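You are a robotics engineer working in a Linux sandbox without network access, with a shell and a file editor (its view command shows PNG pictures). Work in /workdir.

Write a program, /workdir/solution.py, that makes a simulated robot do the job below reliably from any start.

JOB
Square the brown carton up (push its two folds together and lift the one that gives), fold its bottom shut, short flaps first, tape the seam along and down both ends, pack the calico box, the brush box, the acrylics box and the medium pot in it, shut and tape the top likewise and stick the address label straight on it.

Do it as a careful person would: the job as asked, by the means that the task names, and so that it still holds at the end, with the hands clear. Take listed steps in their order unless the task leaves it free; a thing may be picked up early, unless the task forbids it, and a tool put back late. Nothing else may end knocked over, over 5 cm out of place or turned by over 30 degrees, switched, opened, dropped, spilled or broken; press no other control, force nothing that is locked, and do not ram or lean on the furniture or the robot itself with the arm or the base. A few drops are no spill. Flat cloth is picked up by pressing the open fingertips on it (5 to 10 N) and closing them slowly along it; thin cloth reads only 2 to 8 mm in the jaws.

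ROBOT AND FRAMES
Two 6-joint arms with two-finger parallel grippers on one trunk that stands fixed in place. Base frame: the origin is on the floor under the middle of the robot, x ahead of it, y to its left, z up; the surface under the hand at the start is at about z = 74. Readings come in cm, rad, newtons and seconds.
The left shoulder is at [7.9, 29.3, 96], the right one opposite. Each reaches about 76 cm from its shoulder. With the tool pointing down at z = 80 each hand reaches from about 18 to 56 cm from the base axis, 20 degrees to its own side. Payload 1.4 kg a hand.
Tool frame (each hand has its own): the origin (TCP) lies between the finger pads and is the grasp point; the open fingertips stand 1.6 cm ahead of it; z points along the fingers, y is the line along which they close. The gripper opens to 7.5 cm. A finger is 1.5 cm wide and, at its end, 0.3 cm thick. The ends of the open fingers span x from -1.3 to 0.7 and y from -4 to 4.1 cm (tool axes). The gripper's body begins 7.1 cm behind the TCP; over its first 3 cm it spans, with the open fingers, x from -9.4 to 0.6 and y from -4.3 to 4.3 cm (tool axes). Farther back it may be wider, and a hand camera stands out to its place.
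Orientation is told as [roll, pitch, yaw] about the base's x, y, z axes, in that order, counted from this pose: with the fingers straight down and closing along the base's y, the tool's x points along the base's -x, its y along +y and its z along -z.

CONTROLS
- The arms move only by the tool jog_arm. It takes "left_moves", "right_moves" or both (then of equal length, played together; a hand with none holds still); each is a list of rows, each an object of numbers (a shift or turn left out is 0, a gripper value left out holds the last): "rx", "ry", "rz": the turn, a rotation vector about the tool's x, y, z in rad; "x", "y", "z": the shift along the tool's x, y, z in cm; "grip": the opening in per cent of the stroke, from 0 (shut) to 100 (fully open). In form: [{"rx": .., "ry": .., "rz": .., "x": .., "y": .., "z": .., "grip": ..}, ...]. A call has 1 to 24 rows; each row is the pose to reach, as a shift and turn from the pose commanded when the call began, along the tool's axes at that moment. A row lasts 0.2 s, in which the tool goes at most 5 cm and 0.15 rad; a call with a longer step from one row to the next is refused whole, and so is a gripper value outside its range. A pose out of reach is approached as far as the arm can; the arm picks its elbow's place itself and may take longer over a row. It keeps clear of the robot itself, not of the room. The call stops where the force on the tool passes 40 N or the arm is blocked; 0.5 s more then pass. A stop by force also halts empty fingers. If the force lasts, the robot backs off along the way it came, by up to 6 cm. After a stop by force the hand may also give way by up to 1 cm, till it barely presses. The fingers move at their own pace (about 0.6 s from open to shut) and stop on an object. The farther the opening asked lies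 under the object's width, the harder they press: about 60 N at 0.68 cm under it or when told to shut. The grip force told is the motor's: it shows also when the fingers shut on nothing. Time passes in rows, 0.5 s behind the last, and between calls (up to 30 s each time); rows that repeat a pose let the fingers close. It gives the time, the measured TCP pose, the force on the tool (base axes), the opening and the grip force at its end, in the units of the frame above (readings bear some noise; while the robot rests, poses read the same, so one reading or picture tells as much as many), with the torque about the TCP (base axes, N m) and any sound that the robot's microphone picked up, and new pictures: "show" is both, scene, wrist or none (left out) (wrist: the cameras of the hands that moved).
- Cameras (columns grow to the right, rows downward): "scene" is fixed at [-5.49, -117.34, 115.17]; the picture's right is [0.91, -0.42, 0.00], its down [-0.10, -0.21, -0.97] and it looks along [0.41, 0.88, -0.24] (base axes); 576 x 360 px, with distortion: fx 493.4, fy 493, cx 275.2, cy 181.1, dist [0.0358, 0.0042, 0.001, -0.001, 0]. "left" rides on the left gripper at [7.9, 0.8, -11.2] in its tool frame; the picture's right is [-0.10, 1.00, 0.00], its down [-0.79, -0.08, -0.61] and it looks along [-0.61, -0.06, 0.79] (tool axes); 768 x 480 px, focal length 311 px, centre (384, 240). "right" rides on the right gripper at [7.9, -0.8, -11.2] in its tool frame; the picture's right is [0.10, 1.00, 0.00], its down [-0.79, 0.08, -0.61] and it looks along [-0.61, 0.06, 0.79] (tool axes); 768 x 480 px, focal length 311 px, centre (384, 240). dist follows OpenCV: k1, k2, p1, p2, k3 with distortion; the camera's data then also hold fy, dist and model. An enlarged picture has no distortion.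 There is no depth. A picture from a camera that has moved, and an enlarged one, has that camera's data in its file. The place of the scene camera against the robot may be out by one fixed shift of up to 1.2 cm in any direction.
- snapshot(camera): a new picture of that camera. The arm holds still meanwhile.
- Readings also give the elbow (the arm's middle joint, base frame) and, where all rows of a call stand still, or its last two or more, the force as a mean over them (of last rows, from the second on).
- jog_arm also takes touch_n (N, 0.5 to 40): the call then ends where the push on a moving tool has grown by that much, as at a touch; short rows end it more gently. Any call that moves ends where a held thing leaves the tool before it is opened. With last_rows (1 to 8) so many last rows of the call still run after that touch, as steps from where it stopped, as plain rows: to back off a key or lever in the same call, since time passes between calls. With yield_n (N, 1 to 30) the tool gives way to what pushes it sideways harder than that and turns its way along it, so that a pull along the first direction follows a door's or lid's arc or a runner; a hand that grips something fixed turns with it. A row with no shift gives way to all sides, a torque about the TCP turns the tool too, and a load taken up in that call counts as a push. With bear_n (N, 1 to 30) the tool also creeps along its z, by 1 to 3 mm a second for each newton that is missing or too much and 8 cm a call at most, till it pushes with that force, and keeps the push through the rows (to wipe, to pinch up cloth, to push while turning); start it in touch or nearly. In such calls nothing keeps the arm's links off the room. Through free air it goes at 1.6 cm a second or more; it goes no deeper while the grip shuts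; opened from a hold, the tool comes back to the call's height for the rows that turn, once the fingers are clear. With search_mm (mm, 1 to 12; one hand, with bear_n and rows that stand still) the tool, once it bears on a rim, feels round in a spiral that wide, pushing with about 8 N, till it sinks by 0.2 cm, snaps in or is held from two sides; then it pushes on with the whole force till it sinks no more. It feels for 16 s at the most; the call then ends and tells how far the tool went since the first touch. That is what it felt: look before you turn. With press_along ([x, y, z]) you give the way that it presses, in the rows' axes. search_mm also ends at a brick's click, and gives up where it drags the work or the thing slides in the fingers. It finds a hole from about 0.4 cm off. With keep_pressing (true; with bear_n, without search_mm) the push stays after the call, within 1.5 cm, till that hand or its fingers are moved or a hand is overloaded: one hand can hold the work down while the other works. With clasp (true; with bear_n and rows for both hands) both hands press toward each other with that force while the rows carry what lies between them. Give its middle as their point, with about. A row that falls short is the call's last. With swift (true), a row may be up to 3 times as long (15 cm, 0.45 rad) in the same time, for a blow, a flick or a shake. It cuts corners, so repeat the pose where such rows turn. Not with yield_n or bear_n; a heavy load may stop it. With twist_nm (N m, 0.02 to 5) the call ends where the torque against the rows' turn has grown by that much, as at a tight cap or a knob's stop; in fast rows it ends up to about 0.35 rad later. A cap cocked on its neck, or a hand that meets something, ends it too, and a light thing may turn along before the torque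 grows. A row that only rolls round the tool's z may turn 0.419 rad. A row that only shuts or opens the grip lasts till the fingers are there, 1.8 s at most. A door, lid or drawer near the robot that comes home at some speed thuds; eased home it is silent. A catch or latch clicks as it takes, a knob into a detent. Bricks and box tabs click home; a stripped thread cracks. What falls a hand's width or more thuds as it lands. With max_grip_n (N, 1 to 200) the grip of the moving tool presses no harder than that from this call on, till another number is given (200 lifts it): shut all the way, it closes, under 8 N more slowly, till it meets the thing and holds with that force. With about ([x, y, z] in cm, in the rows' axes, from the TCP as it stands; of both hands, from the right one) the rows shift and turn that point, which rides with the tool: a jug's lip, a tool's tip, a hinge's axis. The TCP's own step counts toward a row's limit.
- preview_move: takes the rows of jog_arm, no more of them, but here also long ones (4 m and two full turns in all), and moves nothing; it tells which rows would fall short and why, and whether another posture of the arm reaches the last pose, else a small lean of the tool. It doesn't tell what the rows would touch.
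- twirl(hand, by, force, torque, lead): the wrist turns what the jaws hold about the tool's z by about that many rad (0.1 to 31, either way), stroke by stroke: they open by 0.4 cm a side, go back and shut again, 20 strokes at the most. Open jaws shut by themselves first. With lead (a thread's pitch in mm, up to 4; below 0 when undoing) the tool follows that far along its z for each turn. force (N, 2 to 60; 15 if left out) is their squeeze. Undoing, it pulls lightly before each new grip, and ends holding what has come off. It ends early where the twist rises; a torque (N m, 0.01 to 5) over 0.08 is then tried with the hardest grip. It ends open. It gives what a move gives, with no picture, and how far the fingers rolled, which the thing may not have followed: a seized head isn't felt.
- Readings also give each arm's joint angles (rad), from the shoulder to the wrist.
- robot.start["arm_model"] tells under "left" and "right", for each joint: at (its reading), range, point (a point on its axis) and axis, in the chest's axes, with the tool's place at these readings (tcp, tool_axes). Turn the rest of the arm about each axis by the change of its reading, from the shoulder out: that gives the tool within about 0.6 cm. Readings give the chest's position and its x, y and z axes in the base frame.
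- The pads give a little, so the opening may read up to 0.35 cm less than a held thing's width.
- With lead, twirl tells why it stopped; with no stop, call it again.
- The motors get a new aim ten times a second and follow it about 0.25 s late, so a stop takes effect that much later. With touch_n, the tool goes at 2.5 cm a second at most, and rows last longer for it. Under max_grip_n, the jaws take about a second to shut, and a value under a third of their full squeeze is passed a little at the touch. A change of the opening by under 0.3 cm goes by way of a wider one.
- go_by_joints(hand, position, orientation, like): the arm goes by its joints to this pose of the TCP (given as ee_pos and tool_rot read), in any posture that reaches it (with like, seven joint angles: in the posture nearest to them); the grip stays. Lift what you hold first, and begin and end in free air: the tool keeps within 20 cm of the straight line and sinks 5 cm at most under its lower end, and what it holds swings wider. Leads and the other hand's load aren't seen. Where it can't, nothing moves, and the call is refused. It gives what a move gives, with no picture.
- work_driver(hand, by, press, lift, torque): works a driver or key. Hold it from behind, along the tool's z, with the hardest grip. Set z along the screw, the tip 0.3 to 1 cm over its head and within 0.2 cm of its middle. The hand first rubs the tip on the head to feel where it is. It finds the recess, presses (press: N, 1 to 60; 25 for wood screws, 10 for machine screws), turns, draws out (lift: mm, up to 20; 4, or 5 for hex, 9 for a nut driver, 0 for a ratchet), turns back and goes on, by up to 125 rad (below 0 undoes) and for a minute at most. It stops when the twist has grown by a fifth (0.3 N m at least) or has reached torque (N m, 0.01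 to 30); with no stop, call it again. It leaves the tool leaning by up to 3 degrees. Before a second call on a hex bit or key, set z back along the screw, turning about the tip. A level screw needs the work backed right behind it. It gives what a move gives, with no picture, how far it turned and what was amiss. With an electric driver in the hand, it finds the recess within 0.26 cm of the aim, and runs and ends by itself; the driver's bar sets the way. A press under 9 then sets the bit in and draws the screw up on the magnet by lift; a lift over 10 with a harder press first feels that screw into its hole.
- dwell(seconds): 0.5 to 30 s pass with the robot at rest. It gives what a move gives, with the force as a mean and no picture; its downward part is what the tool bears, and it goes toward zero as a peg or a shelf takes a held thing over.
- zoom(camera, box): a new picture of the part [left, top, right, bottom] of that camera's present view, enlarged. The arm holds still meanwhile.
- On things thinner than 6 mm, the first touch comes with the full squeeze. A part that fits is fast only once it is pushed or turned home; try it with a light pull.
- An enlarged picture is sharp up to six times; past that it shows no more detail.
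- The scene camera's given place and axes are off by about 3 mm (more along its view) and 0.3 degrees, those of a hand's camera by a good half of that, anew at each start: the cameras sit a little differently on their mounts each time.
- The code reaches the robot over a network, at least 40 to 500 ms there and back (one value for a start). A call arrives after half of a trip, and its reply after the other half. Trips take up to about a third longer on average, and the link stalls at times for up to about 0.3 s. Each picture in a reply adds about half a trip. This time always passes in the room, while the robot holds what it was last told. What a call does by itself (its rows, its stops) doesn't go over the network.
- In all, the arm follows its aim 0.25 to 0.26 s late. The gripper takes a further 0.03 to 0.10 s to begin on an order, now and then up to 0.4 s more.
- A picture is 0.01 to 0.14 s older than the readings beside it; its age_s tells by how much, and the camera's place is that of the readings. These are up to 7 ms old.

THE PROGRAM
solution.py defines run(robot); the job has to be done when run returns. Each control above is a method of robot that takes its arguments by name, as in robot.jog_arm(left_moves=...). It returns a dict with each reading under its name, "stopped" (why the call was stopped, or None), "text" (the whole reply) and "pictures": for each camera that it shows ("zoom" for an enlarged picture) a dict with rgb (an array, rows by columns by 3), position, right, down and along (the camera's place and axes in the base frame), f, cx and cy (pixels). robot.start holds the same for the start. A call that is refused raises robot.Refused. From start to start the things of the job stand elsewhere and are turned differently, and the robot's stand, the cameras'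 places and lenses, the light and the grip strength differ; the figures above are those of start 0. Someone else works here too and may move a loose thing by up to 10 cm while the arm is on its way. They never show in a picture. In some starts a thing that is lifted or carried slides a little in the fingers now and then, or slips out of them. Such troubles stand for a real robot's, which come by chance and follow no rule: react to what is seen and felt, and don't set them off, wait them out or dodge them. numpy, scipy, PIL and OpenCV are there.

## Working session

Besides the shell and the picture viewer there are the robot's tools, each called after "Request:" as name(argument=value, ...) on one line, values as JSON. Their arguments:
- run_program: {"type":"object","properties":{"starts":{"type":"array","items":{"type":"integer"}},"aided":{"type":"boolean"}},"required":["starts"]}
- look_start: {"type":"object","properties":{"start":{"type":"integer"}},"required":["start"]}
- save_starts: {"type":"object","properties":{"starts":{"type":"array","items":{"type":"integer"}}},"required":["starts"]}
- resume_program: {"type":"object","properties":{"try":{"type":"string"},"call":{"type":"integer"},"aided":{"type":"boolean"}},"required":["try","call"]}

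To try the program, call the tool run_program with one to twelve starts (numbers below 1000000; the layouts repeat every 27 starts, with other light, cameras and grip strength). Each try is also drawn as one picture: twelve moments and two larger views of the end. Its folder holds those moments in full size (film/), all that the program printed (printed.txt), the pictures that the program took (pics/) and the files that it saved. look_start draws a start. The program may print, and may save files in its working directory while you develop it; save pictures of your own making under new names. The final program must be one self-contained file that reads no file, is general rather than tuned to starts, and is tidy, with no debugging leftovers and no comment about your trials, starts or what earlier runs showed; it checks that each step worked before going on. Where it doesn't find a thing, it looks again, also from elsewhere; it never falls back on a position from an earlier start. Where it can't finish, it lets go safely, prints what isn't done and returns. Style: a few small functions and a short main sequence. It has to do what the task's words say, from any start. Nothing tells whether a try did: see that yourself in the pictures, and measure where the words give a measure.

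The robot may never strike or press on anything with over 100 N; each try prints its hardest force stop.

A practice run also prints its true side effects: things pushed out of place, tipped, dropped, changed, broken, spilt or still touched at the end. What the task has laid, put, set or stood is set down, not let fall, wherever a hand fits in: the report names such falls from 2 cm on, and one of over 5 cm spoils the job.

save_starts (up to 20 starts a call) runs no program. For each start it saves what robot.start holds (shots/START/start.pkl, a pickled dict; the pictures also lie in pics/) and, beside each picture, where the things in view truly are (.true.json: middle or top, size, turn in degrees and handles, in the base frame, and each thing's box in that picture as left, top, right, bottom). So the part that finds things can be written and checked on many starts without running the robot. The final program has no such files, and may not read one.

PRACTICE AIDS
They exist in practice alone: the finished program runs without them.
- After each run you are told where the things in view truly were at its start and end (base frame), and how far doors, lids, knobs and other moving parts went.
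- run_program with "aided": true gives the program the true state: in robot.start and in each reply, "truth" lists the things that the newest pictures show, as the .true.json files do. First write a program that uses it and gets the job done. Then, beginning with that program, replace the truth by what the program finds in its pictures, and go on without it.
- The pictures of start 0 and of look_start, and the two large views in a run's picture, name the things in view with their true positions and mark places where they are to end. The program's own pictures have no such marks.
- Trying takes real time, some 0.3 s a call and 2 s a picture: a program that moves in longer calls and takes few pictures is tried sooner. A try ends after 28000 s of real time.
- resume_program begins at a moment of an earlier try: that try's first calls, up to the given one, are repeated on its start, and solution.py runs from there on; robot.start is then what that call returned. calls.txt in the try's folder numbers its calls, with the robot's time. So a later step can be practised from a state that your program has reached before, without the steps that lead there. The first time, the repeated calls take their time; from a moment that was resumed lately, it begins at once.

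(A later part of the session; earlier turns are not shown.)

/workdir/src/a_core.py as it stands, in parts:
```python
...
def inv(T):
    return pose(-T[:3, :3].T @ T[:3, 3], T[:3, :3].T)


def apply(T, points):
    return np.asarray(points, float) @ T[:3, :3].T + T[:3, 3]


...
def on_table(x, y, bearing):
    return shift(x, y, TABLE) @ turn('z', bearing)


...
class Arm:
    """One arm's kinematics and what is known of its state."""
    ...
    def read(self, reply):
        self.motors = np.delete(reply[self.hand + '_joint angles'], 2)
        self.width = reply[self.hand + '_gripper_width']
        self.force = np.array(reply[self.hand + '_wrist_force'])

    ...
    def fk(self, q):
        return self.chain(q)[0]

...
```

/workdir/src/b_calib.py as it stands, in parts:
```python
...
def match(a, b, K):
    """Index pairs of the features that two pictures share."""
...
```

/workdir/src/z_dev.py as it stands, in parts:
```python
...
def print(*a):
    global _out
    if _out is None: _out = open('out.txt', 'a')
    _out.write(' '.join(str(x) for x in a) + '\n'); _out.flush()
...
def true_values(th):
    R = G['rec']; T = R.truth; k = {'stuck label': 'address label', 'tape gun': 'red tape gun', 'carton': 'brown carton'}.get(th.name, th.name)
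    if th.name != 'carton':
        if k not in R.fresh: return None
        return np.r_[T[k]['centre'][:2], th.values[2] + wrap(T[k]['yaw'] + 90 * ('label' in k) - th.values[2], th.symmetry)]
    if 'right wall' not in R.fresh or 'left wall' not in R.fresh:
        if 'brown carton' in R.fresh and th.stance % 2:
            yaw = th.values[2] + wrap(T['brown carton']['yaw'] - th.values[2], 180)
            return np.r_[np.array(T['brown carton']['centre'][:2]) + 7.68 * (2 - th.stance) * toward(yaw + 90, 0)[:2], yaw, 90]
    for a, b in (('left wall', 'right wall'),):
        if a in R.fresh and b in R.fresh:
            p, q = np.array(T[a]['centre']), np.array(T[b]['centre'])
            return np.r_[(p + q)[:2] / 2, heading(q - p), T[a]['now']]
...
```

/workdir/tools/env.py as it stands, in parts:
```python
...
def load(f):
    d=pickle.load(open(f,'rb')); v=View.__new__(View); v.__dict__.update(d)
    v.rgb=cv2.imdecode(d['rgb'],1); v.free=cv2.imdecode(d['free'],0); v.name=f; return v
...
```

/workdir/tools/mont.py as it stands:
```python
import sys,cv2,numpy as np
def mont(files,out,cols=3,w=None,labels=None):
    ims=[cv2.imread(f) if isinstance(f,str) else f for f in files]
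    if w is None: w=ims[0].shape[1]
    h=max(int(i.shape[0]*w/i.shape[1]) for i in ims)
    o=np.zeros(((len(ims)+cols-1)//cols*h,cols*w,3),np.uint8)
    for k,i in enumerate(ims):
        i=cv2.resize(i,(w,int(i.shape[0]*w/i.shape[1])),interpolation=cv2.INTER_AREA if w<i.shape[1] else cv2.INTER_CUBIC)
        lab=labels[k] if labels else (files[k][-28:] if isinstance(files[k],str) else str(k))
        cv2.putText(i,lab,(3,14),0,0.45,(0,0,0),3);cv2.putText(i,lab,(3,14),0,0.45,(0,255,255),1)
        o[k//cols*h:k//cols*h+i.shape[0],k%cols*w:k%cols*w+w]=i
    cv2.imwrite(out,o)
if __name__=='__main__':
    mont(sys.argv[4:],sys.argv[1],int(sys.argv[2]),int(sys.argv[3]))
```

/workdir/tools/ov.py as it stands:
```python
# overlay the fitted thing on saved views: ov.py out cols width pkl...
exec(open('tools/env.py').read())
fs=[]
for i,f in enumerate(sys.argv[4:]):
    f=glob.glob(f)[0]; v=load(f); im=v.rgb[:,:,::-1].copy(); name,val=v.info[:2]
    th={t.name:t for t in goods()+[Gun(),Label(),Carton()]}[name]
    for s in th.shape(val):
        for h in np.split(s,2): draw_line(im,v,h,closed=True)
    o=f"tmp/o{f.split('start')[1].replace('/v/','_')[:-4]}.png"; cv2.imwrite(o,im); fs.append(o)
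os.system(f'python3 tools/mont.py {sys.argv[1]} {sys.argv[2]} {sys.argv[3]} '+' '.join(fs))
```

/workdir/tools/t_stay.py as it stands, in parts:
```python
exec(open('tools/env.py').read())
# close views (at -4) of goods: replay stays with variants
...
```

```bash
cd /workdir; ./ms 111 100 | grep -v "^strip [23] \[[2-9][0-9], [2-9][0-9], [2-9][0-9]\]" | awk '/^##/{delete s} {k=$0; gsub(/[0-9.,-]/,"",k); if(s[k]++<2) print}' | sed 's/pack_goods>//; s/close_carton>//' | awk '/^Mishap/{printf "%s ",substr($0,9); next} {print}' | cut -c1-135
```

```text
## runs/111_start104
the tape gun is not in the fingers.    at [71] ready_gun>carry>put_down>swing>send>_check>check_load
tape 48,48,48,50,48,51,51,52,52,51,40,43,14,13,14,51,49,52
tape 49,49,47,49,47,50,53,51,50,52,52,17,16,17,20,42,37,35
[495] find stuck  FAILED s0.00 49.3,-12.8,-39.9  err -2.7,-28.8,-57.9 
label False -1.5,4.0 0.0
label True -2.2,4.9 1.2
end 541 calls 1229 s real 1402 cpu 73
## runs/111_start107
tape 64,64,63,62,61,62,59,59,59,58,58,58,14,12,11,50,42,44
   [471] !! stopped in row 4 (left hand): blocked
   (+1)
tape 61,61,60,58,58,56,55,54,54,54,52,43,16,10,10,29,27,28
[500] find stuck  FAILED s0.20 51.1,-13.7,-36.9  err -4.3,-23.5,-67.9 
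label False -1.5,4.0 0.0
label True -1.6,4.3 -0.8
end 547 calls 1217 s real 1382 cpu 71
## runs/111_start81
tape 59,58,57,55,55,53,54,53,54,67,70,57,12,11,10,65,65,64
   [468] !! stopped in row 4 (left hand): blocked
tape 60,58,56,57,56,55,54,54,54,54,54,56,18,15,14,38,33,35
[496] find stuck  FAILED s0.22 49.4,-12.1,-41.1  err -12.1,-23.4,-32.1 
label False -1.5,4.0 0.0
label True -1.8,4.3 2.0
end 541 calls 1427 s real 1632 cpu 70
## runs/111_start82
   [187] !! stopped in row 4 (right hand): the force on the tool passed its limit at 40 N
the tape gun cannot be taken.    at [217] take_gun
   [277] !! stopped in row 4 (right hand): the force on the tool passed its limit at 40 N
[301] find tape g FAILED s0.45 56.0,-48.1,45.1   
the tape gun cannot be taken.    at [330] take_gun
the long flap is not between the fingers.    at [343] stand_carton>drag_carton>pinch_flap
the long flap is not between the fingers.    at [355] stand_carton>drag_carton>pinch_flap
   [451] !! right joint 4 at its end (1 is at the shoulder); short by 2.6 cm
tape 36,22,34,78,75,74,52,36,37,29,20,48,9,8,5,2,2,1
the tape does not cover the seam and both ends.    at [465] close_carton
   [542] !! stopped in row 4 (left hand): blocked
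   (+1)
tape 7,9,20,35,24,25,26,32,32,37,26,19,14,20,18,3,1,1
the tape does not cover the seam and both ends.    at [566] close_carton
GAVE UP bottom
end 570 calls 1451 s real 1596 cpu 104
## runs/111_start83
   [148] !! stopped in row 4 (left hand): blocked
   (+1)
tape 58,59,58,57,56,54,54,55,55,66,51,49,12,9,11,52,45,44
the acrylics box is no longer where it was.    at [279] pack>bring_near>carry>take
   [444] !! stopped in row 9 (left hand): blocked
   (+1)
tape 57,58,57,55,55,52,53,52,52,53,54,23,21,11,10,31,27,29
[472] find stuck  FAILED s0.08 50.8,-13.1,-34.4  err 2.4,-37.1,-69.4 
label False -1.5,4.0 0.0
label True -1.9,4.0 0.6
end 504 calls 1181 s real 1325 cpu 74
## runs/111_start84
tape 52,52,52,49,50,50,52,53,53,54,54,54,14,13,12,45,47,45
[235] find medium FAILED s0.55 45.2,18.6,0.1  err .0,.1,-.9 
[237] find medium FAILED s0.40 45.2,18.6,0.1  err .0,.1,-.9 
the calico box is no longer where it was.    at [252] pack>take
   [290] !! the right forearm leant on something, up to 7 N
tape 2,2,1,1,1,1,1,1,0,2,4,45,15,15,17,1,1,25
the tape does not cover the seam and both ends.    at [483] close_carton
the tape gun is not in the fingers.    at [514] run_tape>swing>send>_check>check_load
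   [594] !! right joint 4 at its end (1 is at the shoulder); short by 1.3 cm
the tape does not cover the seam and both ends.    at [600] close_carton
   [652] !! stopped in row 9 (left hand): blocked
[680] find stuck  FAILED s0.04 48.3,-12.7,-42.3  err -7.2,-26.3,-58.3 
label False -1.5,4.0 0.0
label True -2.1,4.6 -0.0
the tape gun is not in the fingers.    at [719] put_gun_back>carry>take>_check>check_load
end 744 calls 1798 s real 2017 cpu 120
## runs/111_start85
tape 51,51,48,47,46,46,46,46,49,48,41,24,18,10,12,63,59,60
the brush box is no longer where it was.    at [272] pack>take
tape 45,57,54,53,52,51,49,50,47,46,46,46,18,13,12,1,1,17
the tape does not cover the seam and both ends.    at [507] close_carton
   [570] !! stopped in row 4 (left hand): blocked
[599] find stuck  FAILED s0.02 49.3,-13.4,-38.4  err -11.8,-16.2,-71.4 
label False -1.5,4.0 0.0
label True -1.2,4.2 2.1
end 650 calls 1504 s real 1787 cpu 93
## runs/111_start88
the right flap springs open again.    at [122] fold_long_flaps
tape 52,51,50,52,52,53,52,51,51,43,41,47,12,13,12,59,57,57
the far flap is not folded.    at [392] crease_far_flap
the far flap is not folded.    at [406] crease_far_flap
GAVE UP top
end 477 calls 1144 s real 1160 cpu 102
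## runs/111_start89
   [41] !! stopped in row 10 (left hand): blocked
   (+6)
tape 54,55,55,54,52,50,49,49,48,50,41,51,15,12,13,58,56,50
   [441] !! stopped in row 4 (left hand): blocked
tape 48,49,49,48,46,48,49,50,49,51,51,52,23,20,19,38,35,35
[469] find stuck  FAILED s0.23 49.9,-13.1,-36.2  err -6.6,-25.6,-44.2 
label False -1.5,4.0 0.0
label True -2.0,4.1 0.8
end 516 calls 1158 s real 1295 cpu 66
## runs/111_start93
tape 56,56,54,53,51,52,51,49,50,50,65,65,14,11,11,63,56,54
   [374] !! left meet the robot's body; short by 0.3 cm
   (+1)
tape 51,50,53,50,49,52,49,48,50,51,51,51,16,17,17,39,39,36
[458] find stuck  FAILED s0.00 49.0,-12.8,-40.8  err -7.1,-34.6,-56.8 
label False -1.5,4.0 0.0
label True -1.9,3.6 -0.5
end 504 calls 1301 s real 1463 cpu 63
## runs/111_start98
   [43] !! stopped in row 12 (left hand): the force on the tool passed its limit at 40 N
stopped in row 12 (left hand): the force on the tool passed its limit at 40 N (the readings     at [43] square_up>slide_flat>touch_fold
   [58] !! stopped in row 12 (left hand): the force on the tool passed its limit at 40 N
stopped in row 12 (left hand): the force on the tool passed its limit at 40 N (the readings     at [58] square_up>slide_flat>touch_fold
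the right flap springs open again.    at [181] fold_long_flaps
tape 65,64,65,67,66,65,66,64,63,61,64,54,11,10,10,60,55,54
the far flap is not folded.    at [461] crease_far_flap
the far flap is not folded.    at [475] crease_far_flap
EXC Abort() experiment:2077 > steps:2075 > persevere:1870 > note_mishap:2004
end 529 calls 1304 s real 1342 cpu 125
## runs/111_start99
tape 58,57,60,57,56,56,54,53,53,51,52,66,9,12,2,75,77,80
the tape does not cover the seam and both ends.    at [187] close_carton
tape 58,58,58,57,54,53,55,52,52,50,53,65,12,11,2,79,79,79
the tape does not cover the seam and both ends.    at [267] close_carton
   [491] !! stopped in row 4 (left hand): blocked
GAVE UP bottom
end 594 calls 1544 s real 1748 cpu 101
```

```bash
cd /workdir && for s in 88 98 81 89 104; do awk '/checkpoint stand3/{f=1} f' runs/111_start$s/out.txt | grep -E "\] far" | head -2 | sed "s/^/$s /"; done | cut -c1-150; grep -E "^\[(37|38)[0-9]\]" runs/111_start88/out.txt | tail -4 | cut -c1-130; python3 tools/mont.py tmp/o.png 2 700 $(ls runs/111_start88/v/*_mishap_s.jpg | sed -n 2p) $(ls runs/111_start98/v/*_mishap_s.jpg | tail -1)
```

```text
88 [392] far l d.2,-.1,.4 F-0,0,-0 r d7.1,.8,3.0 F-6,2,-8 | C-.2,.5 y-0 W91 F 3 -1 -1 3
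88 [406] far l d-.6,.4,-.7 F-0,0,1 r d6.5,.4,2.6 F-5,3,-9 | C-.7,.5 y0 W91 F 3 -1 -1 ?
98 [461] far l d-.4,-.1,-.3 F6,-0,-3 r d6.9,1.1,3.4 F-6,2,-9 | C-.2,-.3 y1 W92 F 3 -1 -1 4
98 [475] far l d-.3,-.4,-.3 F5,0,-2 r d7.0,1.3,3.5 F-6,1,-9 | C0,-.1 y1 
81 [381] far l d.1,.1,.1 F-1,0,1 r d-.2,-.5,.1 F0,1,-6 | C.1,.3 y0 W91 F 110 -1 0 0
89 [358] far l d.2,.1,.2 F-1,0,1 r d.1,-.4,0 F0,1,-4 | C.2,.9 y2 W92 F 113 -1 -0 1
104 [385] far l d.0,-.1,-.1 F-2,0,2 r d-.9,-.5,-.3 F1,-1,-2 | C.2,.3 y-1 W90 F 108 -2 0 1
[380] in r d-.3,-.2,.4 F0,1,-1 | C-.5,.3 y1 W91 F ? -1 ? 3
[383] out | C-.5,.3 y1 W91 F 0 -1 -1 3
[386] find carton  s0.90 46.2,-17.6,-43.1,89.0 4,2,0,5 err -.3,-.2,.9,-1.0 91 F 0 -1 -1 3
[388] find tape g  s0.86 55.9,-50.1,42.4  err .3,-.1,-.6 
```

View /workdir/tmp/o.png

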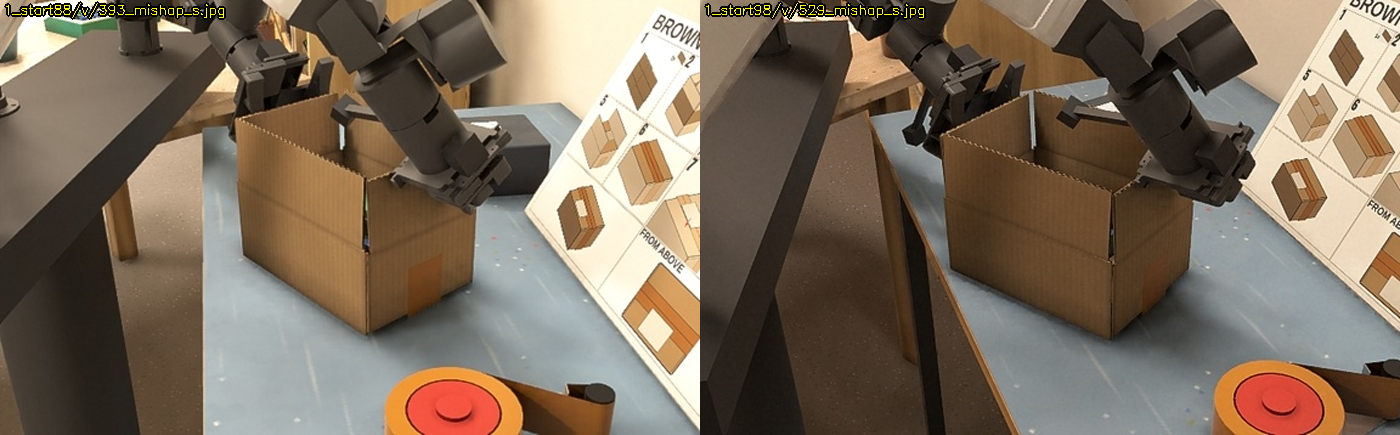

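```bash
cd /workdir && cat > tools/t_flap.py <<'E'
import pickle,sys,re
for d in sys.argv[1:]:
    L=pickle.load(open(d+'/log.pkl','rb')); txt=open(d+'/out.txt').read(); tags={int(m[1]):m[2] for m in re.finditer(r'^\[(\d+)\] (\S+)',txt,re.M)}
    end=re.search(r'checkpoint stand3 at call (\d+)',txt); end=int(end[1]) if end else 9999
    last={'front top flap':0,'back top flap':0}; o=[]
    for n,k,r in L:
        if n>end: break
        for t in r.get('truth',[]):
            if t['name'] in last and abs(t['now']-last[t['name']])>1.2: last[t['name']]=t['now']; o.append(f"{n}{tags.get(n,'')[:5]}:{t['name'][0]}{t['now']:.0f}")
    print(d[9:],' '.join(o)[:330])
E
python3 tools/t_flap.py runs/111_start*; sed -n '/checkpoint stand1/,/checkpoint fold1/p' runs/111_start88/out.txt | cut -c1-120 | sed -n 9,24p
```

```text
start104 
start107 
start81 
start82 
start83 
start84 
start85 
start88 
start89 
start93 
start98 
start99 
[110] off l d.1,-.2,.4 F-1,0,-1 | C.2,1.1 y-7 
[111] free | C.2,1.2 y-7 W92 F 88 0 76 21
[113] find carton  s0.94 47.0,-14.3,-47.2,92.7 91,3,82,21 err .2,-.3,.7,.3 92 F 88 0 76 21
[116] pinch 0.29 l d.1,-.2,-.1 F-5,1,2 | C-.4,.1 y0 W92 F 88 0 76 22
[117] 77 l d.5,.6,4.1 F0,-1,-7 r d-.1,0,.0 F0,0,-0 | C.5,1.4 y-12 t94  W93 F 88 -1 79 29
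[119] open l d.3,-.2,.9 F-2,1,1 | C.1,-1.4 y-12 W91 F 86 -1 79 22
[120] off l d.2,-.8,.8 F-3,2,-0 | C.1,-1.4 y-12 
[122] find carton  s0.87 45.1,-16.4,-54.0,91.5 89,2,81,22 err .3,-.3,.5,.1 91 F 86 -1 79 22
Mishap: the right flap springs open again.
   at [122] close_carton>fold_long_flaps
[130] find carton  s0.89 44.9,-16.5,-55.0,91.4 84,0,76,23 err .1,-.4,-.6,.0 91 F 86 -1 79 22
[133] pinch 0.29 l d.2,.1,-.1 F-1,-0,1 | C-.4,.1 y1 W91 F 86 0 79 22
[135] dragged l d.1,.1,.0 F-2,0,1 | C-.6,.1 y1 W91 F 86 -0 79 22
[139] find carton  s0.87 45.5,-14.7,-41.0,91.5 88,2,79,22 err .3,-.2,0,.2 91 F 86 -0 79 22
[141] find tape g  s0.84 55.7,-50.2,42.3  err -.1,.0,-.7 
[144] pinch 0.29 l d-.1,-.2,-.1 F1,-0,-0 | C-.2,.1 y-0 W91 F 86 -0 79 21
```

```bash
cd /workdir && sed -i "s/for t in r.get('truth',\[\]):/for t in [dict(t,name=t['name'][13:]) for t in r.get('truth',[])]:/" tools/t_flap.py; python3 tools/t_flap.py runs/111_start* | cut -c1-260; grep -E "\] 77" runs/111_start98/out.txt | head -2 | cut -c1-130; grep -hE "\] 77" runs/11[01]_start*/out.txt | awk '{print $4}' | sed 's/.*,//' | sort -n | tail -8 | tr '\n' ' '
```

```text
start104 109roll:b2 11877:f2 124:b-0 131:f4 14190:f6 142:b-2 174:b0 195:f1 280:f-2
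start107 106roll:b3 107tip:b1 11577:f2 123pinch:f1 126first:f2 126first:b-1 12777:f5 13890:f6 172-2.0,:b0 192:f2 284:f-1
start81 74:f2 110:f0 11577:f2 13890:f4 139:b-2 172-2.0,:b-0 194:f1 281:f-1
start82 83:f1 115:b2 118tip:b1 12677:f4 127:f1 139:f4 150:b-3 219:f1 225:b2 257:f3 26790:f5 268:b-3 332:f1 338:b2 395:b-0 39690:f4 437:b1 450:f1 47790:f4 47790:b-1 538-9.6,:b1 541:b-1 542brace:b-3 547-12.7:b-1 552:f1
start83 71both:b1 8277:b0 93first:f3 95:f4 10590:f7 106:b-3 138:b-0 145-10.5:b1 161:f1 182:f0
start84 73:f2 106roll:b4 107tip:b2 112:f-0 11577:f2 121:b0 128:f5 131:b-1 13890:f8 174:b0 176-7.5,:b2 196:f2 348:f-1
start85 64:b-1 75:f2 108both:b1 110:b2 112tip:b0 117:f0 12077:f2 14390:f5 144:b-2 177:b-1 185-13.5:b1 198:f1 263:f-2 317in:b-0
start88 75:f2 112:f-0 118:f1 131:b4 158:f3 169:b1 202-2.0,:b2 220:f1 253:b4 292:f-2
start89 57:f2 90roll:b2 91tip:b0 96:f0 110first:f1 112:f4 12190:f5 122:b-2 151:b-0 153-7.5,:b1 173:f1 259:f-1
start93 50:f2 83roll:b2 84tip:b0 87:f0 104first:f2 106:f4 116:b-2 146:b-0 149-7.5,:b1 167:f2 264:b0
start98 167roll:b2 168tip:b0 17677:f1 190:b4 20677:f4 207:f1 219:f5 230:b1 259:b2 261-7.5,:b4 277:f1 356:f-1
start99 86both:b2 88roll:b3 89tip:b2 103:b0 108first:f2 118:f3 12090:f4 121:b-2 154-2.0,:b-0 173:f1 22412.8,:f3 253:f1 287:b1 290:b-0
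[176] 77 l d.6,1.1,4.3 F-0,-1,-6 r d.0,-.2,-.1 F-0,-0,1 | C.8,1.9 y-12 t94  W93 F 88 -1 77 25
[206] 77 l d.3,1.3,1.8 F2,-2,-6 r d0,0,0 F-0,-0,0 | C.4,.3 y-11 W92 F 89 -1 86 58
.2 .2 .3 .3 1.1 1.8 4.1 4.3 
```

```bash
cd /workdir && python3 - <<'E'
import re,glob
for d in sorted(glob.glob('runs/11[01]_start*')):
    o=[]
    for l in open(d+'/out.txt'):
        m=re.match(r'\[\d+\] (near|roll|tip|free|77) (?:([\d.]+) )?(?:l d(\S+))?.* F (\S+) (\S+) (\S+) (\S+)$',l.strip())
        if not m: continue
        if m[1]=='near': o.append(f'| n{m[6]}'); first=True
        elif m[1]=='77':
            if first: o.append(f'>{m[7]}'); first=False
        else: o.append(f"{m[6]}/{m[7]}"+(f'({m[3]})' if m[1]=='roll' else ''))
    if o: print(d[14:],' '.join(o))
E
```

```text
10 | n101 91/50(.1,.6,.3) 80/22 80/21 >77 | n98 92/53(-.3,-.3,.4) 81/24 81/23 >78
24 | n93 94/54(-.1,.3,.1) 80/25 80/25 >77
33 | n97 91/52(-.1,.0,.3) 78/21 78/21 >77 | n91 99/56(-.6,-1.2,.1) 86/26 86/25 >78
43 | n99 91/54(-.4,-.4,.2) 77/23 77/22 >77 | n91 94/56(-.7,-1.0,.1) 87/27 87/26 >78
63 | n91 90/57(-.2,.1,.0) 78/24 78/24 >76
65 | n96 90/52(-.1,.2,.1) 79/24 78/23 >77
67 | n96 90/54(-.1,.2,.1) 80/23 80/23 >78 | n97 93/56(-.5,-.6,-.2) 86/25 85/24 >78
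68 | n92 90/52(-.1,-.1,.2) 80/23 80/22 >71
74 | n96 92/52(-.1,.3,.1) 80/24 80/24 >77 | n95 91/55(-.6,-.9,0) 85/26 85/26 >75
104 | n96 91/55(0,.2,.2) 81/24 80/24 >77 | n96 92/55(-.7,-.9,.0) 84/24 83/24 >77
107 | n98 90/53(.1,.4,.3) 80/23 80/23 >78 | n97 94/55(-.3,-.8,.1) 84/24 84/23 >78
81 | n98 91/52(-.1,.2,.3) 78/23 78/23 >77 | n97 92/56(-.7,-.8,.1) 86/26 86/24 >77
82 | n99 90/54(.1,.4,.3) 85/27 83/26 >78
83 | n97 91/56(-.4,-.3,.1) 78/25 78/24 >77 | n98 92/56(-.8,-.6,-.2) 87/25 87/24 >77
84 | n99 100/54(.2,.4,.5) 84/24 84/23 >78 | n98 92/57(-.3,-.9,.1) 80/25 80/24 >78
85 | n95 96/54(-.2,.1,.1) 80/25 80/25 >78 | n96 93/56(-.6,-.9,.1) 87/27 87/26 >78
88 | n94 90/54(-.2,-.1,.1) 76/22 76/21 >29
89 | n97 98/54(-.2,.0,.1) 77/23 77/22 >77 | n97 91/57(-.6,-.4,-.1) 88/28 88/26 >78
93 | n95 90/52(-.2,.1,.1) 77/22 77/22 >76 | n94 90/57(-.7,-1.1,-.2) 86/26 86/25 >76
98 | n94 91/52(-.2,.4,0) 75/20 75/20 >25
99 | n100 100/55(0,.2,.4) 82/25 81/24 >77
```

```bash
cd /workdir && grep -E "^\[(8[3-9]|9[0-9]|10[0-9])\] find tape" runs/111_start82/out.txt | cut -c1-100; sed -n '/checkpoint fold1/,/at .217/p' runs/111_start82/out.txt | cut -c1-100; python3 tools/ov.py tmp/o.png 3 470 $(ls runs/111_start82/v/1[5-9]*_ftap.pkl | sed -n '2,3p;6p')
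```

```text
[88] find tape g  s0.89 59.7,-54.5,16.3  err 0,-.2,.3 
[91] find tape g  s0.91 60.1,-54.7,15.4  err .4,-.4,-.6 
[103] find tape g  s0.87 56.7,-47.5,44.2  err .2,0,1.2 
== checkpoint fold1 at call 154, 420 s, real 402
[156] find tape g  s0.89 56.6,-47.6,44.3   
[158] find tape g  s0.78 56.5,-48.1,42.3  err 0,-.6,-.7 
[166] find tape g  s0.86 59.6,-47.6,62.1   
[171] find tape g  s0.89 56.0,-45.7,20.0   
[174] find tape g  s0.88 55.7,-45.5,20.5  err -.2,-.6,-.5 
[184] find tape g  s0.88 56.9,-47.8,43.5   
[186] find tape g  s0.80 56.9,-48.5,41.0  err 0,-.7,-1.0 
   [187] !! stopped in row 4 (right hand): the force on the tool passed its limit at 40 N
[189] find tape g  s0.72 61.4,-49.9,49.3   
[193] find tape g  s0.85 55.0,-46.3,20.1   
[196] find tape g  s0.88 55.0,-46.4,21.1  err -.2,-.4,.1 
[209] find tape g  s0.87 56.0,-48.1,44.1   
[211] find tape g  s0.74 55.6,-48.7,41.5  err -.5,-.6,-.5 
Mishap: the tape gun cannot be taken.
   at [217] close_carton>take_gun
```

View /workdir/tmp/o.png

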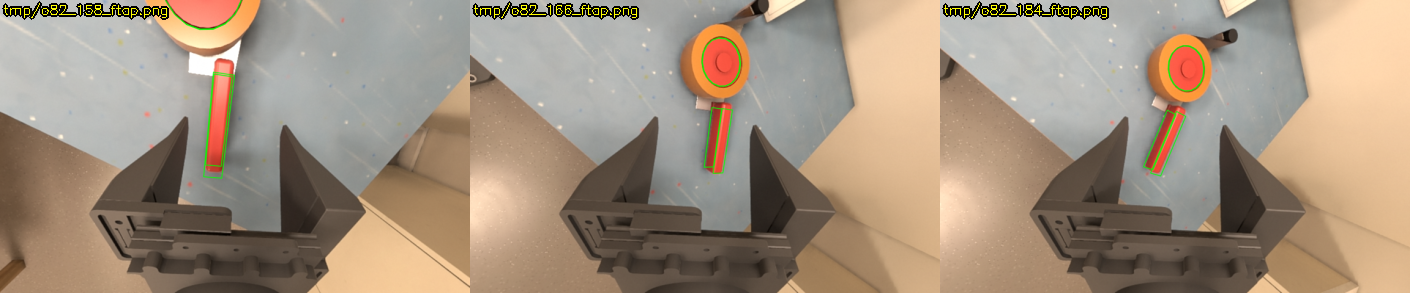

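```bash
cd /workdir && python3 - <<'E'
import pickle,numpy as np
L=pickle.load(open('runs/111_start82/log.pkl','rb'))
for n,k,r in L[156:164]+L[184:187]:
    if k!='snapshot': print(n,k[:3],r.get('time'),np.delete(r['right_joint angles'],2),r.get('right_ee_pos'),r.get('right_wrist_force'),r['right_gripper_width'])
ck=pickle.load(open('runs/111_start82/ck_cal.pkl','rb')); print(np.degrees(ck['arms']['right']['offset']).round(1),ck['arms']['right']['drift'])
E
```

```text
157 jog 429.1 [-0.66   1.175  0.588  1.379  1.22   1.744] [53.32, -54.34, 85.83] [-0.7, -0.8, 2.0] 7.51
159 jog 431.3 [-0.635  1.155  0.84   1.199  1.206  1.827] [52.89, -52.23, 80.61] [-3.9, 3.1, 1.8] 3.77
160 jog 432.4 [-0.628  1.194  0.785  1.168  1.225  1.843] [54.1, -53.11, 79.85] [-3.6, 2.7, 1.7] 3.77
161 jog 433.6 [-0.628  1.189  0.796  1.161  1.229  1.82 ] [53.98, -52.98, 79.81] [-1.3, 0.6, 3.0] 3.81
162 jog 435.5 [-0.613  1.227  0.773  1.056  1.208  1.864] [56.42, -53.43, 78.93] [-4.3, 1.1, 8.4] 3.81
163 jog 436.9 [-0.613  1.223  0.78   1.066  1.204  1.868] [56.19, -53.19, 78.9] [-5.3, -0.7, 15.1] 3.81
164 jog 438.2 [-0.607  1.227  0.773  1.066  1.178  1.876] [56.61, -52.73, 79.14] [-2.5, -0.7, 13.7] 0.0
185 jog 492.3 [-0.656  1.176  0.585  1.377  1.223  1.759] [53.5, -54.28, 85.84] [0.4, -0.5, 1.5] 7.47
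187 jog 494.4 [-0.639  1.166  0.796  1.208  1.203  1.833] [53.45, -52.85, 81.24] [-2.6, 2.3, -0.6] 3.77
[ 0.3  0.7 -0.7 -6.   0.6 -2.1] [-2.73157907  0.02020377  0.67648265]
```

```bash
cd /workdir && cat > tools/t_gun.py <<'E'
exec(open('tools/env.py').read())
# believed fingertip in the true gun frame before each taping grip
for d in sys.argv[1:]:
    ck=pickle.load(open(d+'/ck_cal.pkl','rb')); L=pickle.load(open(d+'/log.pkl','rb')); a=Arm('right',ck['start']); a.__dict__.update(ck['arms']['right']); g=None; H=[]; o=[]
    for n,k,r in L:
        for t in r.get('truth',[]):
            if t['name']=='red tape gun': g=on_table(*t['centre'][:2],t['yaw'])
        if k!='jog_arm' or g is None: continue
        q=np.delete(r['right_joint angles'],2); w=r['right_gripper_width']; p=apply(inv(g)@a.fk(q+a.offset),[0,0,1.6])-[-4.95,-1.7,1.1]
        if H and 3.6<H[-1][2]<4 and w<2.5 and q[5]>1.2: o.append(f"{n}:"+' '.join(f'{h[0][0]:.1f},{h[0][1]:.1f},{h[0][2]:.1f}' for h in H[-3:-1])+f' J3 {q[2]:.2f} y{p[1]:.1f} w{w:.1f}')
        H.append((p,q,w))
    print(d[14:],np.degrees(a.offset[3]).round(1),' | '.join(o[:2]).replace('0.','.'))
E
python3 tools/t_gun.py runs/111_start*
```

```text
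104 3.0 155:-2.0,-.2,3.9 -1.5,-.3,3.8 J3 .88 y.0 w2.2 | 438:-2.5,-.4,3.7 -1.8,-.3,3.8 J3 .86 y-.1 w2.2
107 3.7 152:-1.2,.2,3.8 -1.2,.3,3.7 J3 .90 y-.1 w2.2 | 439:-2.1,-.3,4.1 -2.1,.1,3.1 J3 .91 y-.0 w2.2
81 -1.8 153:-1.9,.1,4.0 -.4,-.1,.3 J3 .83 y-.1 w2.2 | 435:-2.2,-.0,4.3 -.5,-.7,1.4 J3 .87 y-.1 w2.2
82 -6.0 164:-2.2,.3,3.7 -1.9,-.1,3.0 J3 .77 y.6 w.0 | 217:-2.4,1.4,3.8 -1.9,1.1,3.3 J3 .85 y.7 w.0
83 0.2 119:-2.0,-.0,3.5 -1.9,.2,3.7 J3 .88 y.2 w2.2 | 423:-1.5,.3,3.2 .1,-.0,.8 J3 .72 y.1 w2.2
84 3.8 153:-1.4,.4,3.1 -.2,-.4,-.6 J3 .87 y-.2 w2.2 | 448:-1.9,-.4,3.4 -.5,-.9,.6 J3 .91 y-.2 w2.2
85 -1.4 157:-2.0,-.1,4.4 -1.8,.1,3.8 J3 .87 y-.2 w2.2 | 453:-1.8,.0,3.6 -.4,-.1,.5 J3 .90 y-.0 w2.2
88 -1.2 183:-2.1,.2,3.4 -.5,-.4,.2 J3 .88 y-.2 w2.2
89 -2.0 135:-1.6,-.1,3.6 -1.5,-.2,3.6 J3 .93 y-.1 w2.2 | 409:-1.4,.3,3.6 -1.5,.5,3.8 J3 .94 y-.2 w2.2
93 0.3 127:-3.6,.3,8.6 -1.6,.3,3.6 J3 .94 y.1 w2.2 | 401:-1.5,.4,3.8 .0,.1,.0 J3 .97 y.1 w2.2
98 3.6 243:-1.7,-.3,3.4 -1.8,-.3,3.3 J3 .83 y-.0 w2.2
99 0.9 135:-1.5,.1,3.8 -.2,-.5,.4 J3 .92 y.0 w2.2 | 214:-1.6,.3,3.7 -.3,-.3,.6 J3 .92 y.1 w2.2
```

```bash
cd /workdir && python3 - <<'E'
import pickle,numpy as np
for s,rng in ((98,(41,43)),(98,(56,58)),(89,(39,44))):
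    L=pickle.load(open(f'runs/111_start{s}/log.pkl','rb'))
    for n,k,r in L[rng[0]:rng[1]]:
        if k!='snapshot': print(s,n,np.delete(r['left_joint angles'],2),r.get('left_ee_pos'),r.get('left_wrist_force'),(r['stopped'] or '')[:50])
ck=pickle.load(open('runs/111_start98/ck_cal.pkl','rb')); print(np.degrees(ck['arms']['left']['offset']).round(1),ck['arms']['left']['drift'])
E
grep -E "find carton|!!" runs/111_start98/out.txt | head -14 | cut -c1-100; python3 tools/ov.py tmp/o.png 2 700 $(ls runs/111_start99/v/*_end.pkl | head -1) $(ls runs/111_start93/v/*_end.pkl | head -1)
```

```text
98 42 [0.571 1.094 1.11  0.278 1.464 0.532] [54.59, -5.94, 77.42] [-0.2, 0.3, -0.6] 
98 43 [0.606 1.154 1.086 0.218 1.449 0.555] [53.77, -8.29, 75.48] [-1.7, 1.8, 2.5] stopped in row 12 (left hand): the force on the to
98 57 [0.579 1.096 1.091 0.349 1.463 0.543] [53.46, -5.84, 77.18] [0.5, -0.4, 0.2] 
98 58 [0.606 1.154 1.061 0.293 1.447 0.571] [53.08, -7.93, 75.55] [-0.7, -0.4, 3.6] stopped in row 12 (left hand): the force on the to
89 40 [ 1.201  0.918  1.655 -0.073  2.011 -0.675] [33.47, -14.26, 75.54] [-1.1, 0.1, 0.0] 
89 41 [ 1.105  0.981  1.578 -0.089  1.951 -0.738] [37.95, -13.75, 74.52] [-0.2, 0.0, 1.4] stopped in row 10 (left hand): the arm was blocked
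89 42 [ 1.105  0.981  1.578 -0.091  1.955 -0.738] [37.98, -13.71, 74.52] [-0.3, -0.4, 1.6] stopped in row 18 (left hand): the arm was blocked
89 43 [ 1.105  0.983  1.578 -0.093  1.957 -0.74 ] [38.01, -13.69, 74.52] [-1.1, -0.6, 2.4] stopped in row 24 (left hand): the arm was blocked
89 44 [ 1.105  0.981  1.578 -0.093  1.958 -0.74 ] [38.07, -13.72, 74.57] [-0.1, -0.2, -0.5] 
[-0.6  0.6 -0.4 -1.3 -2.2 -1.5] [-0.52489493  0.33782111  0.23538198]
[40] find carton  s0.94 53.2,-26.6,-99.9,1.8  err -.1,.1,.3,-.2 
   [43] !! stopped in row 12 (left hand): the force on the tool passed its limit at 40 N
[52] find carton  s0.96 52.2,-26.6,-99.4,2.7  err -.2,.3,.5,.7 
[55] find carton  s0.92 52.4,-26.6,-99.3,2.0  err .0,.3,.7,0 
   [58] !! stopped in row 12 (left hand): the force on the tool passed its limit at 40 N
[67] find carton  s0.97 51.8,-26.4,-99.7,2.2  err -.1,.3,.5,.2 
[70] find carton  s0.93 52.0,-26.5,-99.4,1.9  err .0,.3,.8,-.1 
   [73] !! stopped in row 12 (left hand): the force on the tool passed its limit at 40 N
[82] find carton  s0.97 51.8,-26.5,-101.6,2.1  err -.2,.3,.7,.1 
[85] find carton  s0.94 52.0,-26.5,-101.8,1.9  err .0,.3,.5,-.1 
   [88] !! stopped in row 12 (left hand): the force on the tool passed its limit at 40 N
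[97] find carton  s0.97 52.0,-26.6,-103.6,2.5  err 0,.4,.6,.5 
[100] find carton  s0.94 52.0,-26.8,-103.5,1.9  err .0,.2,.7,-.1 
[107] find carton  s0.95 47.0,-24.8,-81.4,1.7  err -.1,.4,.6,-.3 
```

View /workdir/tmp/o.png

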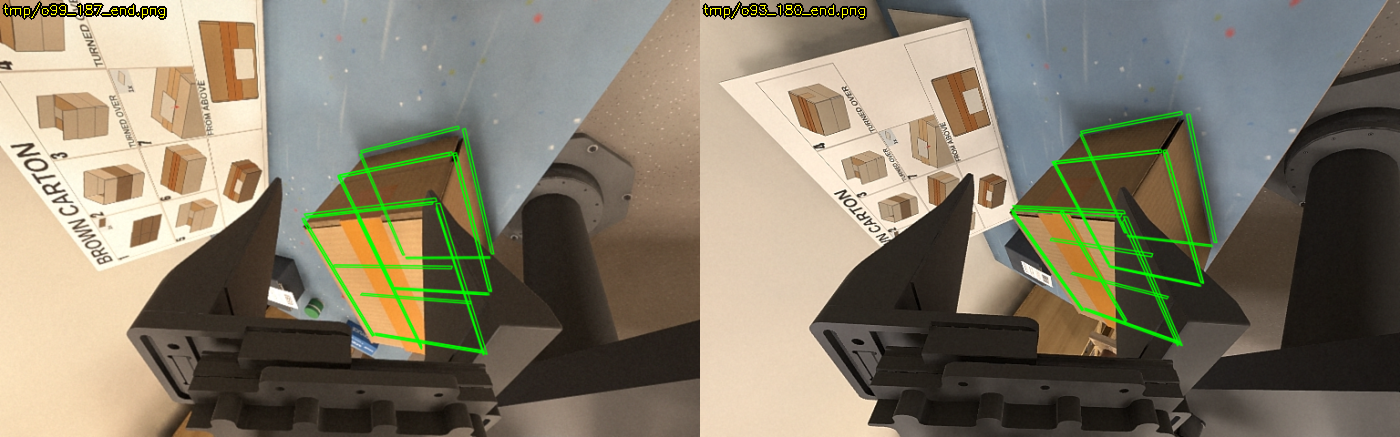

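```bash
cd /workdir && python3 tools/t_roll.py runs/111_start8[45] runs/111_start{104,107,81,83,89,93} | cut -c1-150; python3 - <<'E'
import pickle,numpy as np
L=pickle.load(open('runs/111_start85/log.pkl','rb')); last=None
for n,k,r in L:
    for t in r.get('truth',[]):
        if t['name']=='brown brush pot':
            if last and t['centre']!=last[1]: print(last,n,t['centre'],t['yaw'])
            last=n,t['centre']
print([(n,r['left_ee_pos']) for n,k,r in L if k=='jog_arm' and r['left_ee_pos'][1]>27 and r['left_ee_pos'][2]<100][:8])
E
grep -B3 -A2 "leant" runs/111_start84/out.txt | cut -c1-120 | head -8
```

```text
111_start84 
  13:-0.0/-0 13:-0.0/-0 13:-0.0/-0 13:-0.0/-0r 13:-0.0/-0 10:-0.1/-0r 7:0.3/1rr 7:0.2/1 6:0.4/1 -1:-0.1/0/0rr -6:-0.1/-1/-1rr -6:-0.2/-1/-1 -8:-0.1/-1
  13:-0.3/-1r 13:-0.3/-1 13:-0.1/-1sr 13:0.1/-1r 13:-1.9/-4r 13:-2.4/-4 
  13:1.3/-0r 13:1.4/-0 13:1.4/-0r 13:1.4/-0sr 13:1.3/-0 13:1.3/-0 13:-0.7/-4 13:-1.4/-4 
  13:-0.0/0r 13:0.0/-0 13:-0.2/0srr 13:-0.2/0 11:0.4/1 8:0.3/1r 7:0.3/1r 6:0.3/1 -1:0.2/0/1rr -6:0.5/-1/2rr -6:0.4/-1/1 -8:0.6/-1/2r -8:0.6/-1/2 -12:0
111_start85 
  12:0.2/-0 12:0.3/-0 12:0.3/-0 12:0.2/-0r 12:0.2/-0 10:0.2/-0r 7:-0.1/0r 6:-0.1/-0 5:-0.1/-0r -2:-0.5/0/0rr -2:-0.5/0/0 -2:-0.5/0/0r -7:-0.9/-1/2r -9
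  12:0.9/4r 12:0.9/4 12:0.4/3sr 12:0.4/3r 12:0.4/3 10:0.8/4 7:0.8/4r 6:0.9/4 5:0.9/4r -2:1.0/4/1rr -7:1.0/3/3rr -8:1.0/2/2r -9:0.9/2/2 -13:4.2/10/7 -1
  12:-0.3/0r 12:-0.2/-0 12:-0.9/-1srr 12:-0.9/-1 12:-1.1/-1 10:-0.1/0r 7:-0.4/0rr 6:-0.4/-0 5:-0.4/0r -2:-0.4/0/1rr -2:-0.4/0/1r -7:-0.4/-1/2r -9:-0.5
111_start104 
  13:1.6/5 13:1.6/5r 12:1.7/5r 12:1.7/5 10:1.4/5 7:1.4/5rr 6:1.5/5 5:1.5/5r -2:1.4/5/3rr -7:1.4/3/4rr -7:1.3/3/3 -7:1.2/3/3 -9:1.2/2/4r -9:1.3/2/4r -1
  13:0.3/-0r 13:0.3/-0 13:0.4/-0srr 12:0.5/-0 10:-0.0/0r 7:-0.1/0rr 7:-0.1/-0 5:-0.0/-0r -2:0.3/0/1rr -7:0.1/-1/1rr -7:0.2/-1/1 -7:0.2/-1/1 -9:0.2/-1/
111_start107 
  13:0.3/-0 13:-0.4/-1r 13:-0.3/-1 10:0.3/-0 7:0.1/0r 6:0.1/-0 5:0.1/-0r -1:-0.1/0/0rr -7:0.0/-0/-0rr -7:-0.1/-0/-1 -7:-0.1/-0/-1 -9:0.1/0/0r -9:-0.1/
  12:0.4/-0r 13:-0.1/-1 12:-0.3/-1srr 12:-0.3/-1 12:-0.2/-1 10:0.2/-0r 7:0.1/0rr 6:0.1/0 5:0.0/-0r -1:0.0/0/1rr -2:0.0/-0/-0 -2:0.0/0/1r -6:0.0/-1/1r 
111_start81 
  12:0.4/-0 12:-0.1/-1rr 12:-0.1/-1 9:-0.3/-1 7:0.2/0rr 6:0.2/0 6:0.3/0 -1:0.1/0/2rr -1:-0.0/0/0 -2:-0.2/0/0r -7:-0.5/-1/0r -7:-0.3/-1/1 -7:-0.2/0/0 -
  13:-0.4/-0r 13:-0.4/-0 13:-0.8/-1srr 12:-0.8/-1 13:-0.8/-1 10:-0.3/0r 7:-0.4/0r 6:-0.4/0 5:-0.3/0r -1:-0.4/0/1rr -1:-0.4/0/1 -2:-0.4/0/1r -7:-0.4/0/
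111_start83 
  12:0.8/3 12:0.8/3 13:0.6/3rr 12:0.5/3 10:1.3/4r 6:1.2/4rr 6:1.2/4 5:1.2/4r -2:0.6/3/2rr -2:0.7/3/2r -2:0.5/3/1 -7:0.5/3/2rr -9:0.6/2/2 -9:0.3/1/2 -9
  12:-0.1/1r 12:-0.7/-0r 12:-0.8/0 9:-0.5/0r 6:-0.6/0rr -2:-0.7/0/1rrr -7:-0.8/-1/3r -9:-1.0/-2/1r -9:-1.0/-2/2 -13:-0.2/8/0r -13:-0.5/5/-4rsr
111_start89 
  12:-0.2/-0 12:-0.2/-0rr 10:-0.3/0r 7:-0.3/0rr 6:-0.4/0 5:-0.3/0r -2:-0.7/0/2rr -6:-0.9/-1/1rr -7:-1.1/-1/0 -7:-1.1/-1/0r -9:-0.9/-1/1 -9:-1.0/-1/0 -
  12:-0.6/-0 12:-0.5/-0 12:-1.1/-1srr 12:-1.1/-1 12:-1.1/-1 10:-0.7/0r 7:-0.6/-0r 6:-0.6/-0 5:-0.7/-0r -2:-0.5/0/0rr -2:-0.6/-0/-0r -2:-0.6/-0/-1 -7:-
111_start93 
  12:-0.3/0 12:-0.9/-1rr 13:-0.8/-1 10:-0.1/-0r 7:-0.4/0r 6:-0.4/0 5:-0.4/0r -2:-0.7/0/2rr -2:-0.8/0/1 -7:-0.5/0/2rr -7:-0.6/0/1 -8:-0.6/0/1r -9:-0.6/
  13:-0.3/-1r 13:-0.3/-1 13:-0.3/-1srr 13:-0.3/-1 10:0.1/-0r 7:-0.2/0rr 6:-0.2/0 5:-0.2/0r -1:-0.2/0/1rr -2:-0.3/0/1 -2:-0.2/0/1r -7:-0.5/0/1r -9:-0.2
[]
[287] find carton  s0.80 47.7,-16.7,-44.9,91.1 -3,3,2,2 err .8,-.4,-.1,2.6 88 F -0 1 1 1
inhand cal -10 -.5,0,.5 tilt 3
[289] in r d.3,-.5,2.0 F1,1,-9 | C.0,-.3 y-1 W88 F -1 ? ? 1
   [290] !! the right forearm leant on something, up to 7 N
[292] out | C.1,-.8 y-1 W88 F -1 1 0 1
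[295] find brush   s0.91 34.8,10.4,3.9  err -.3,.0,.9 
```

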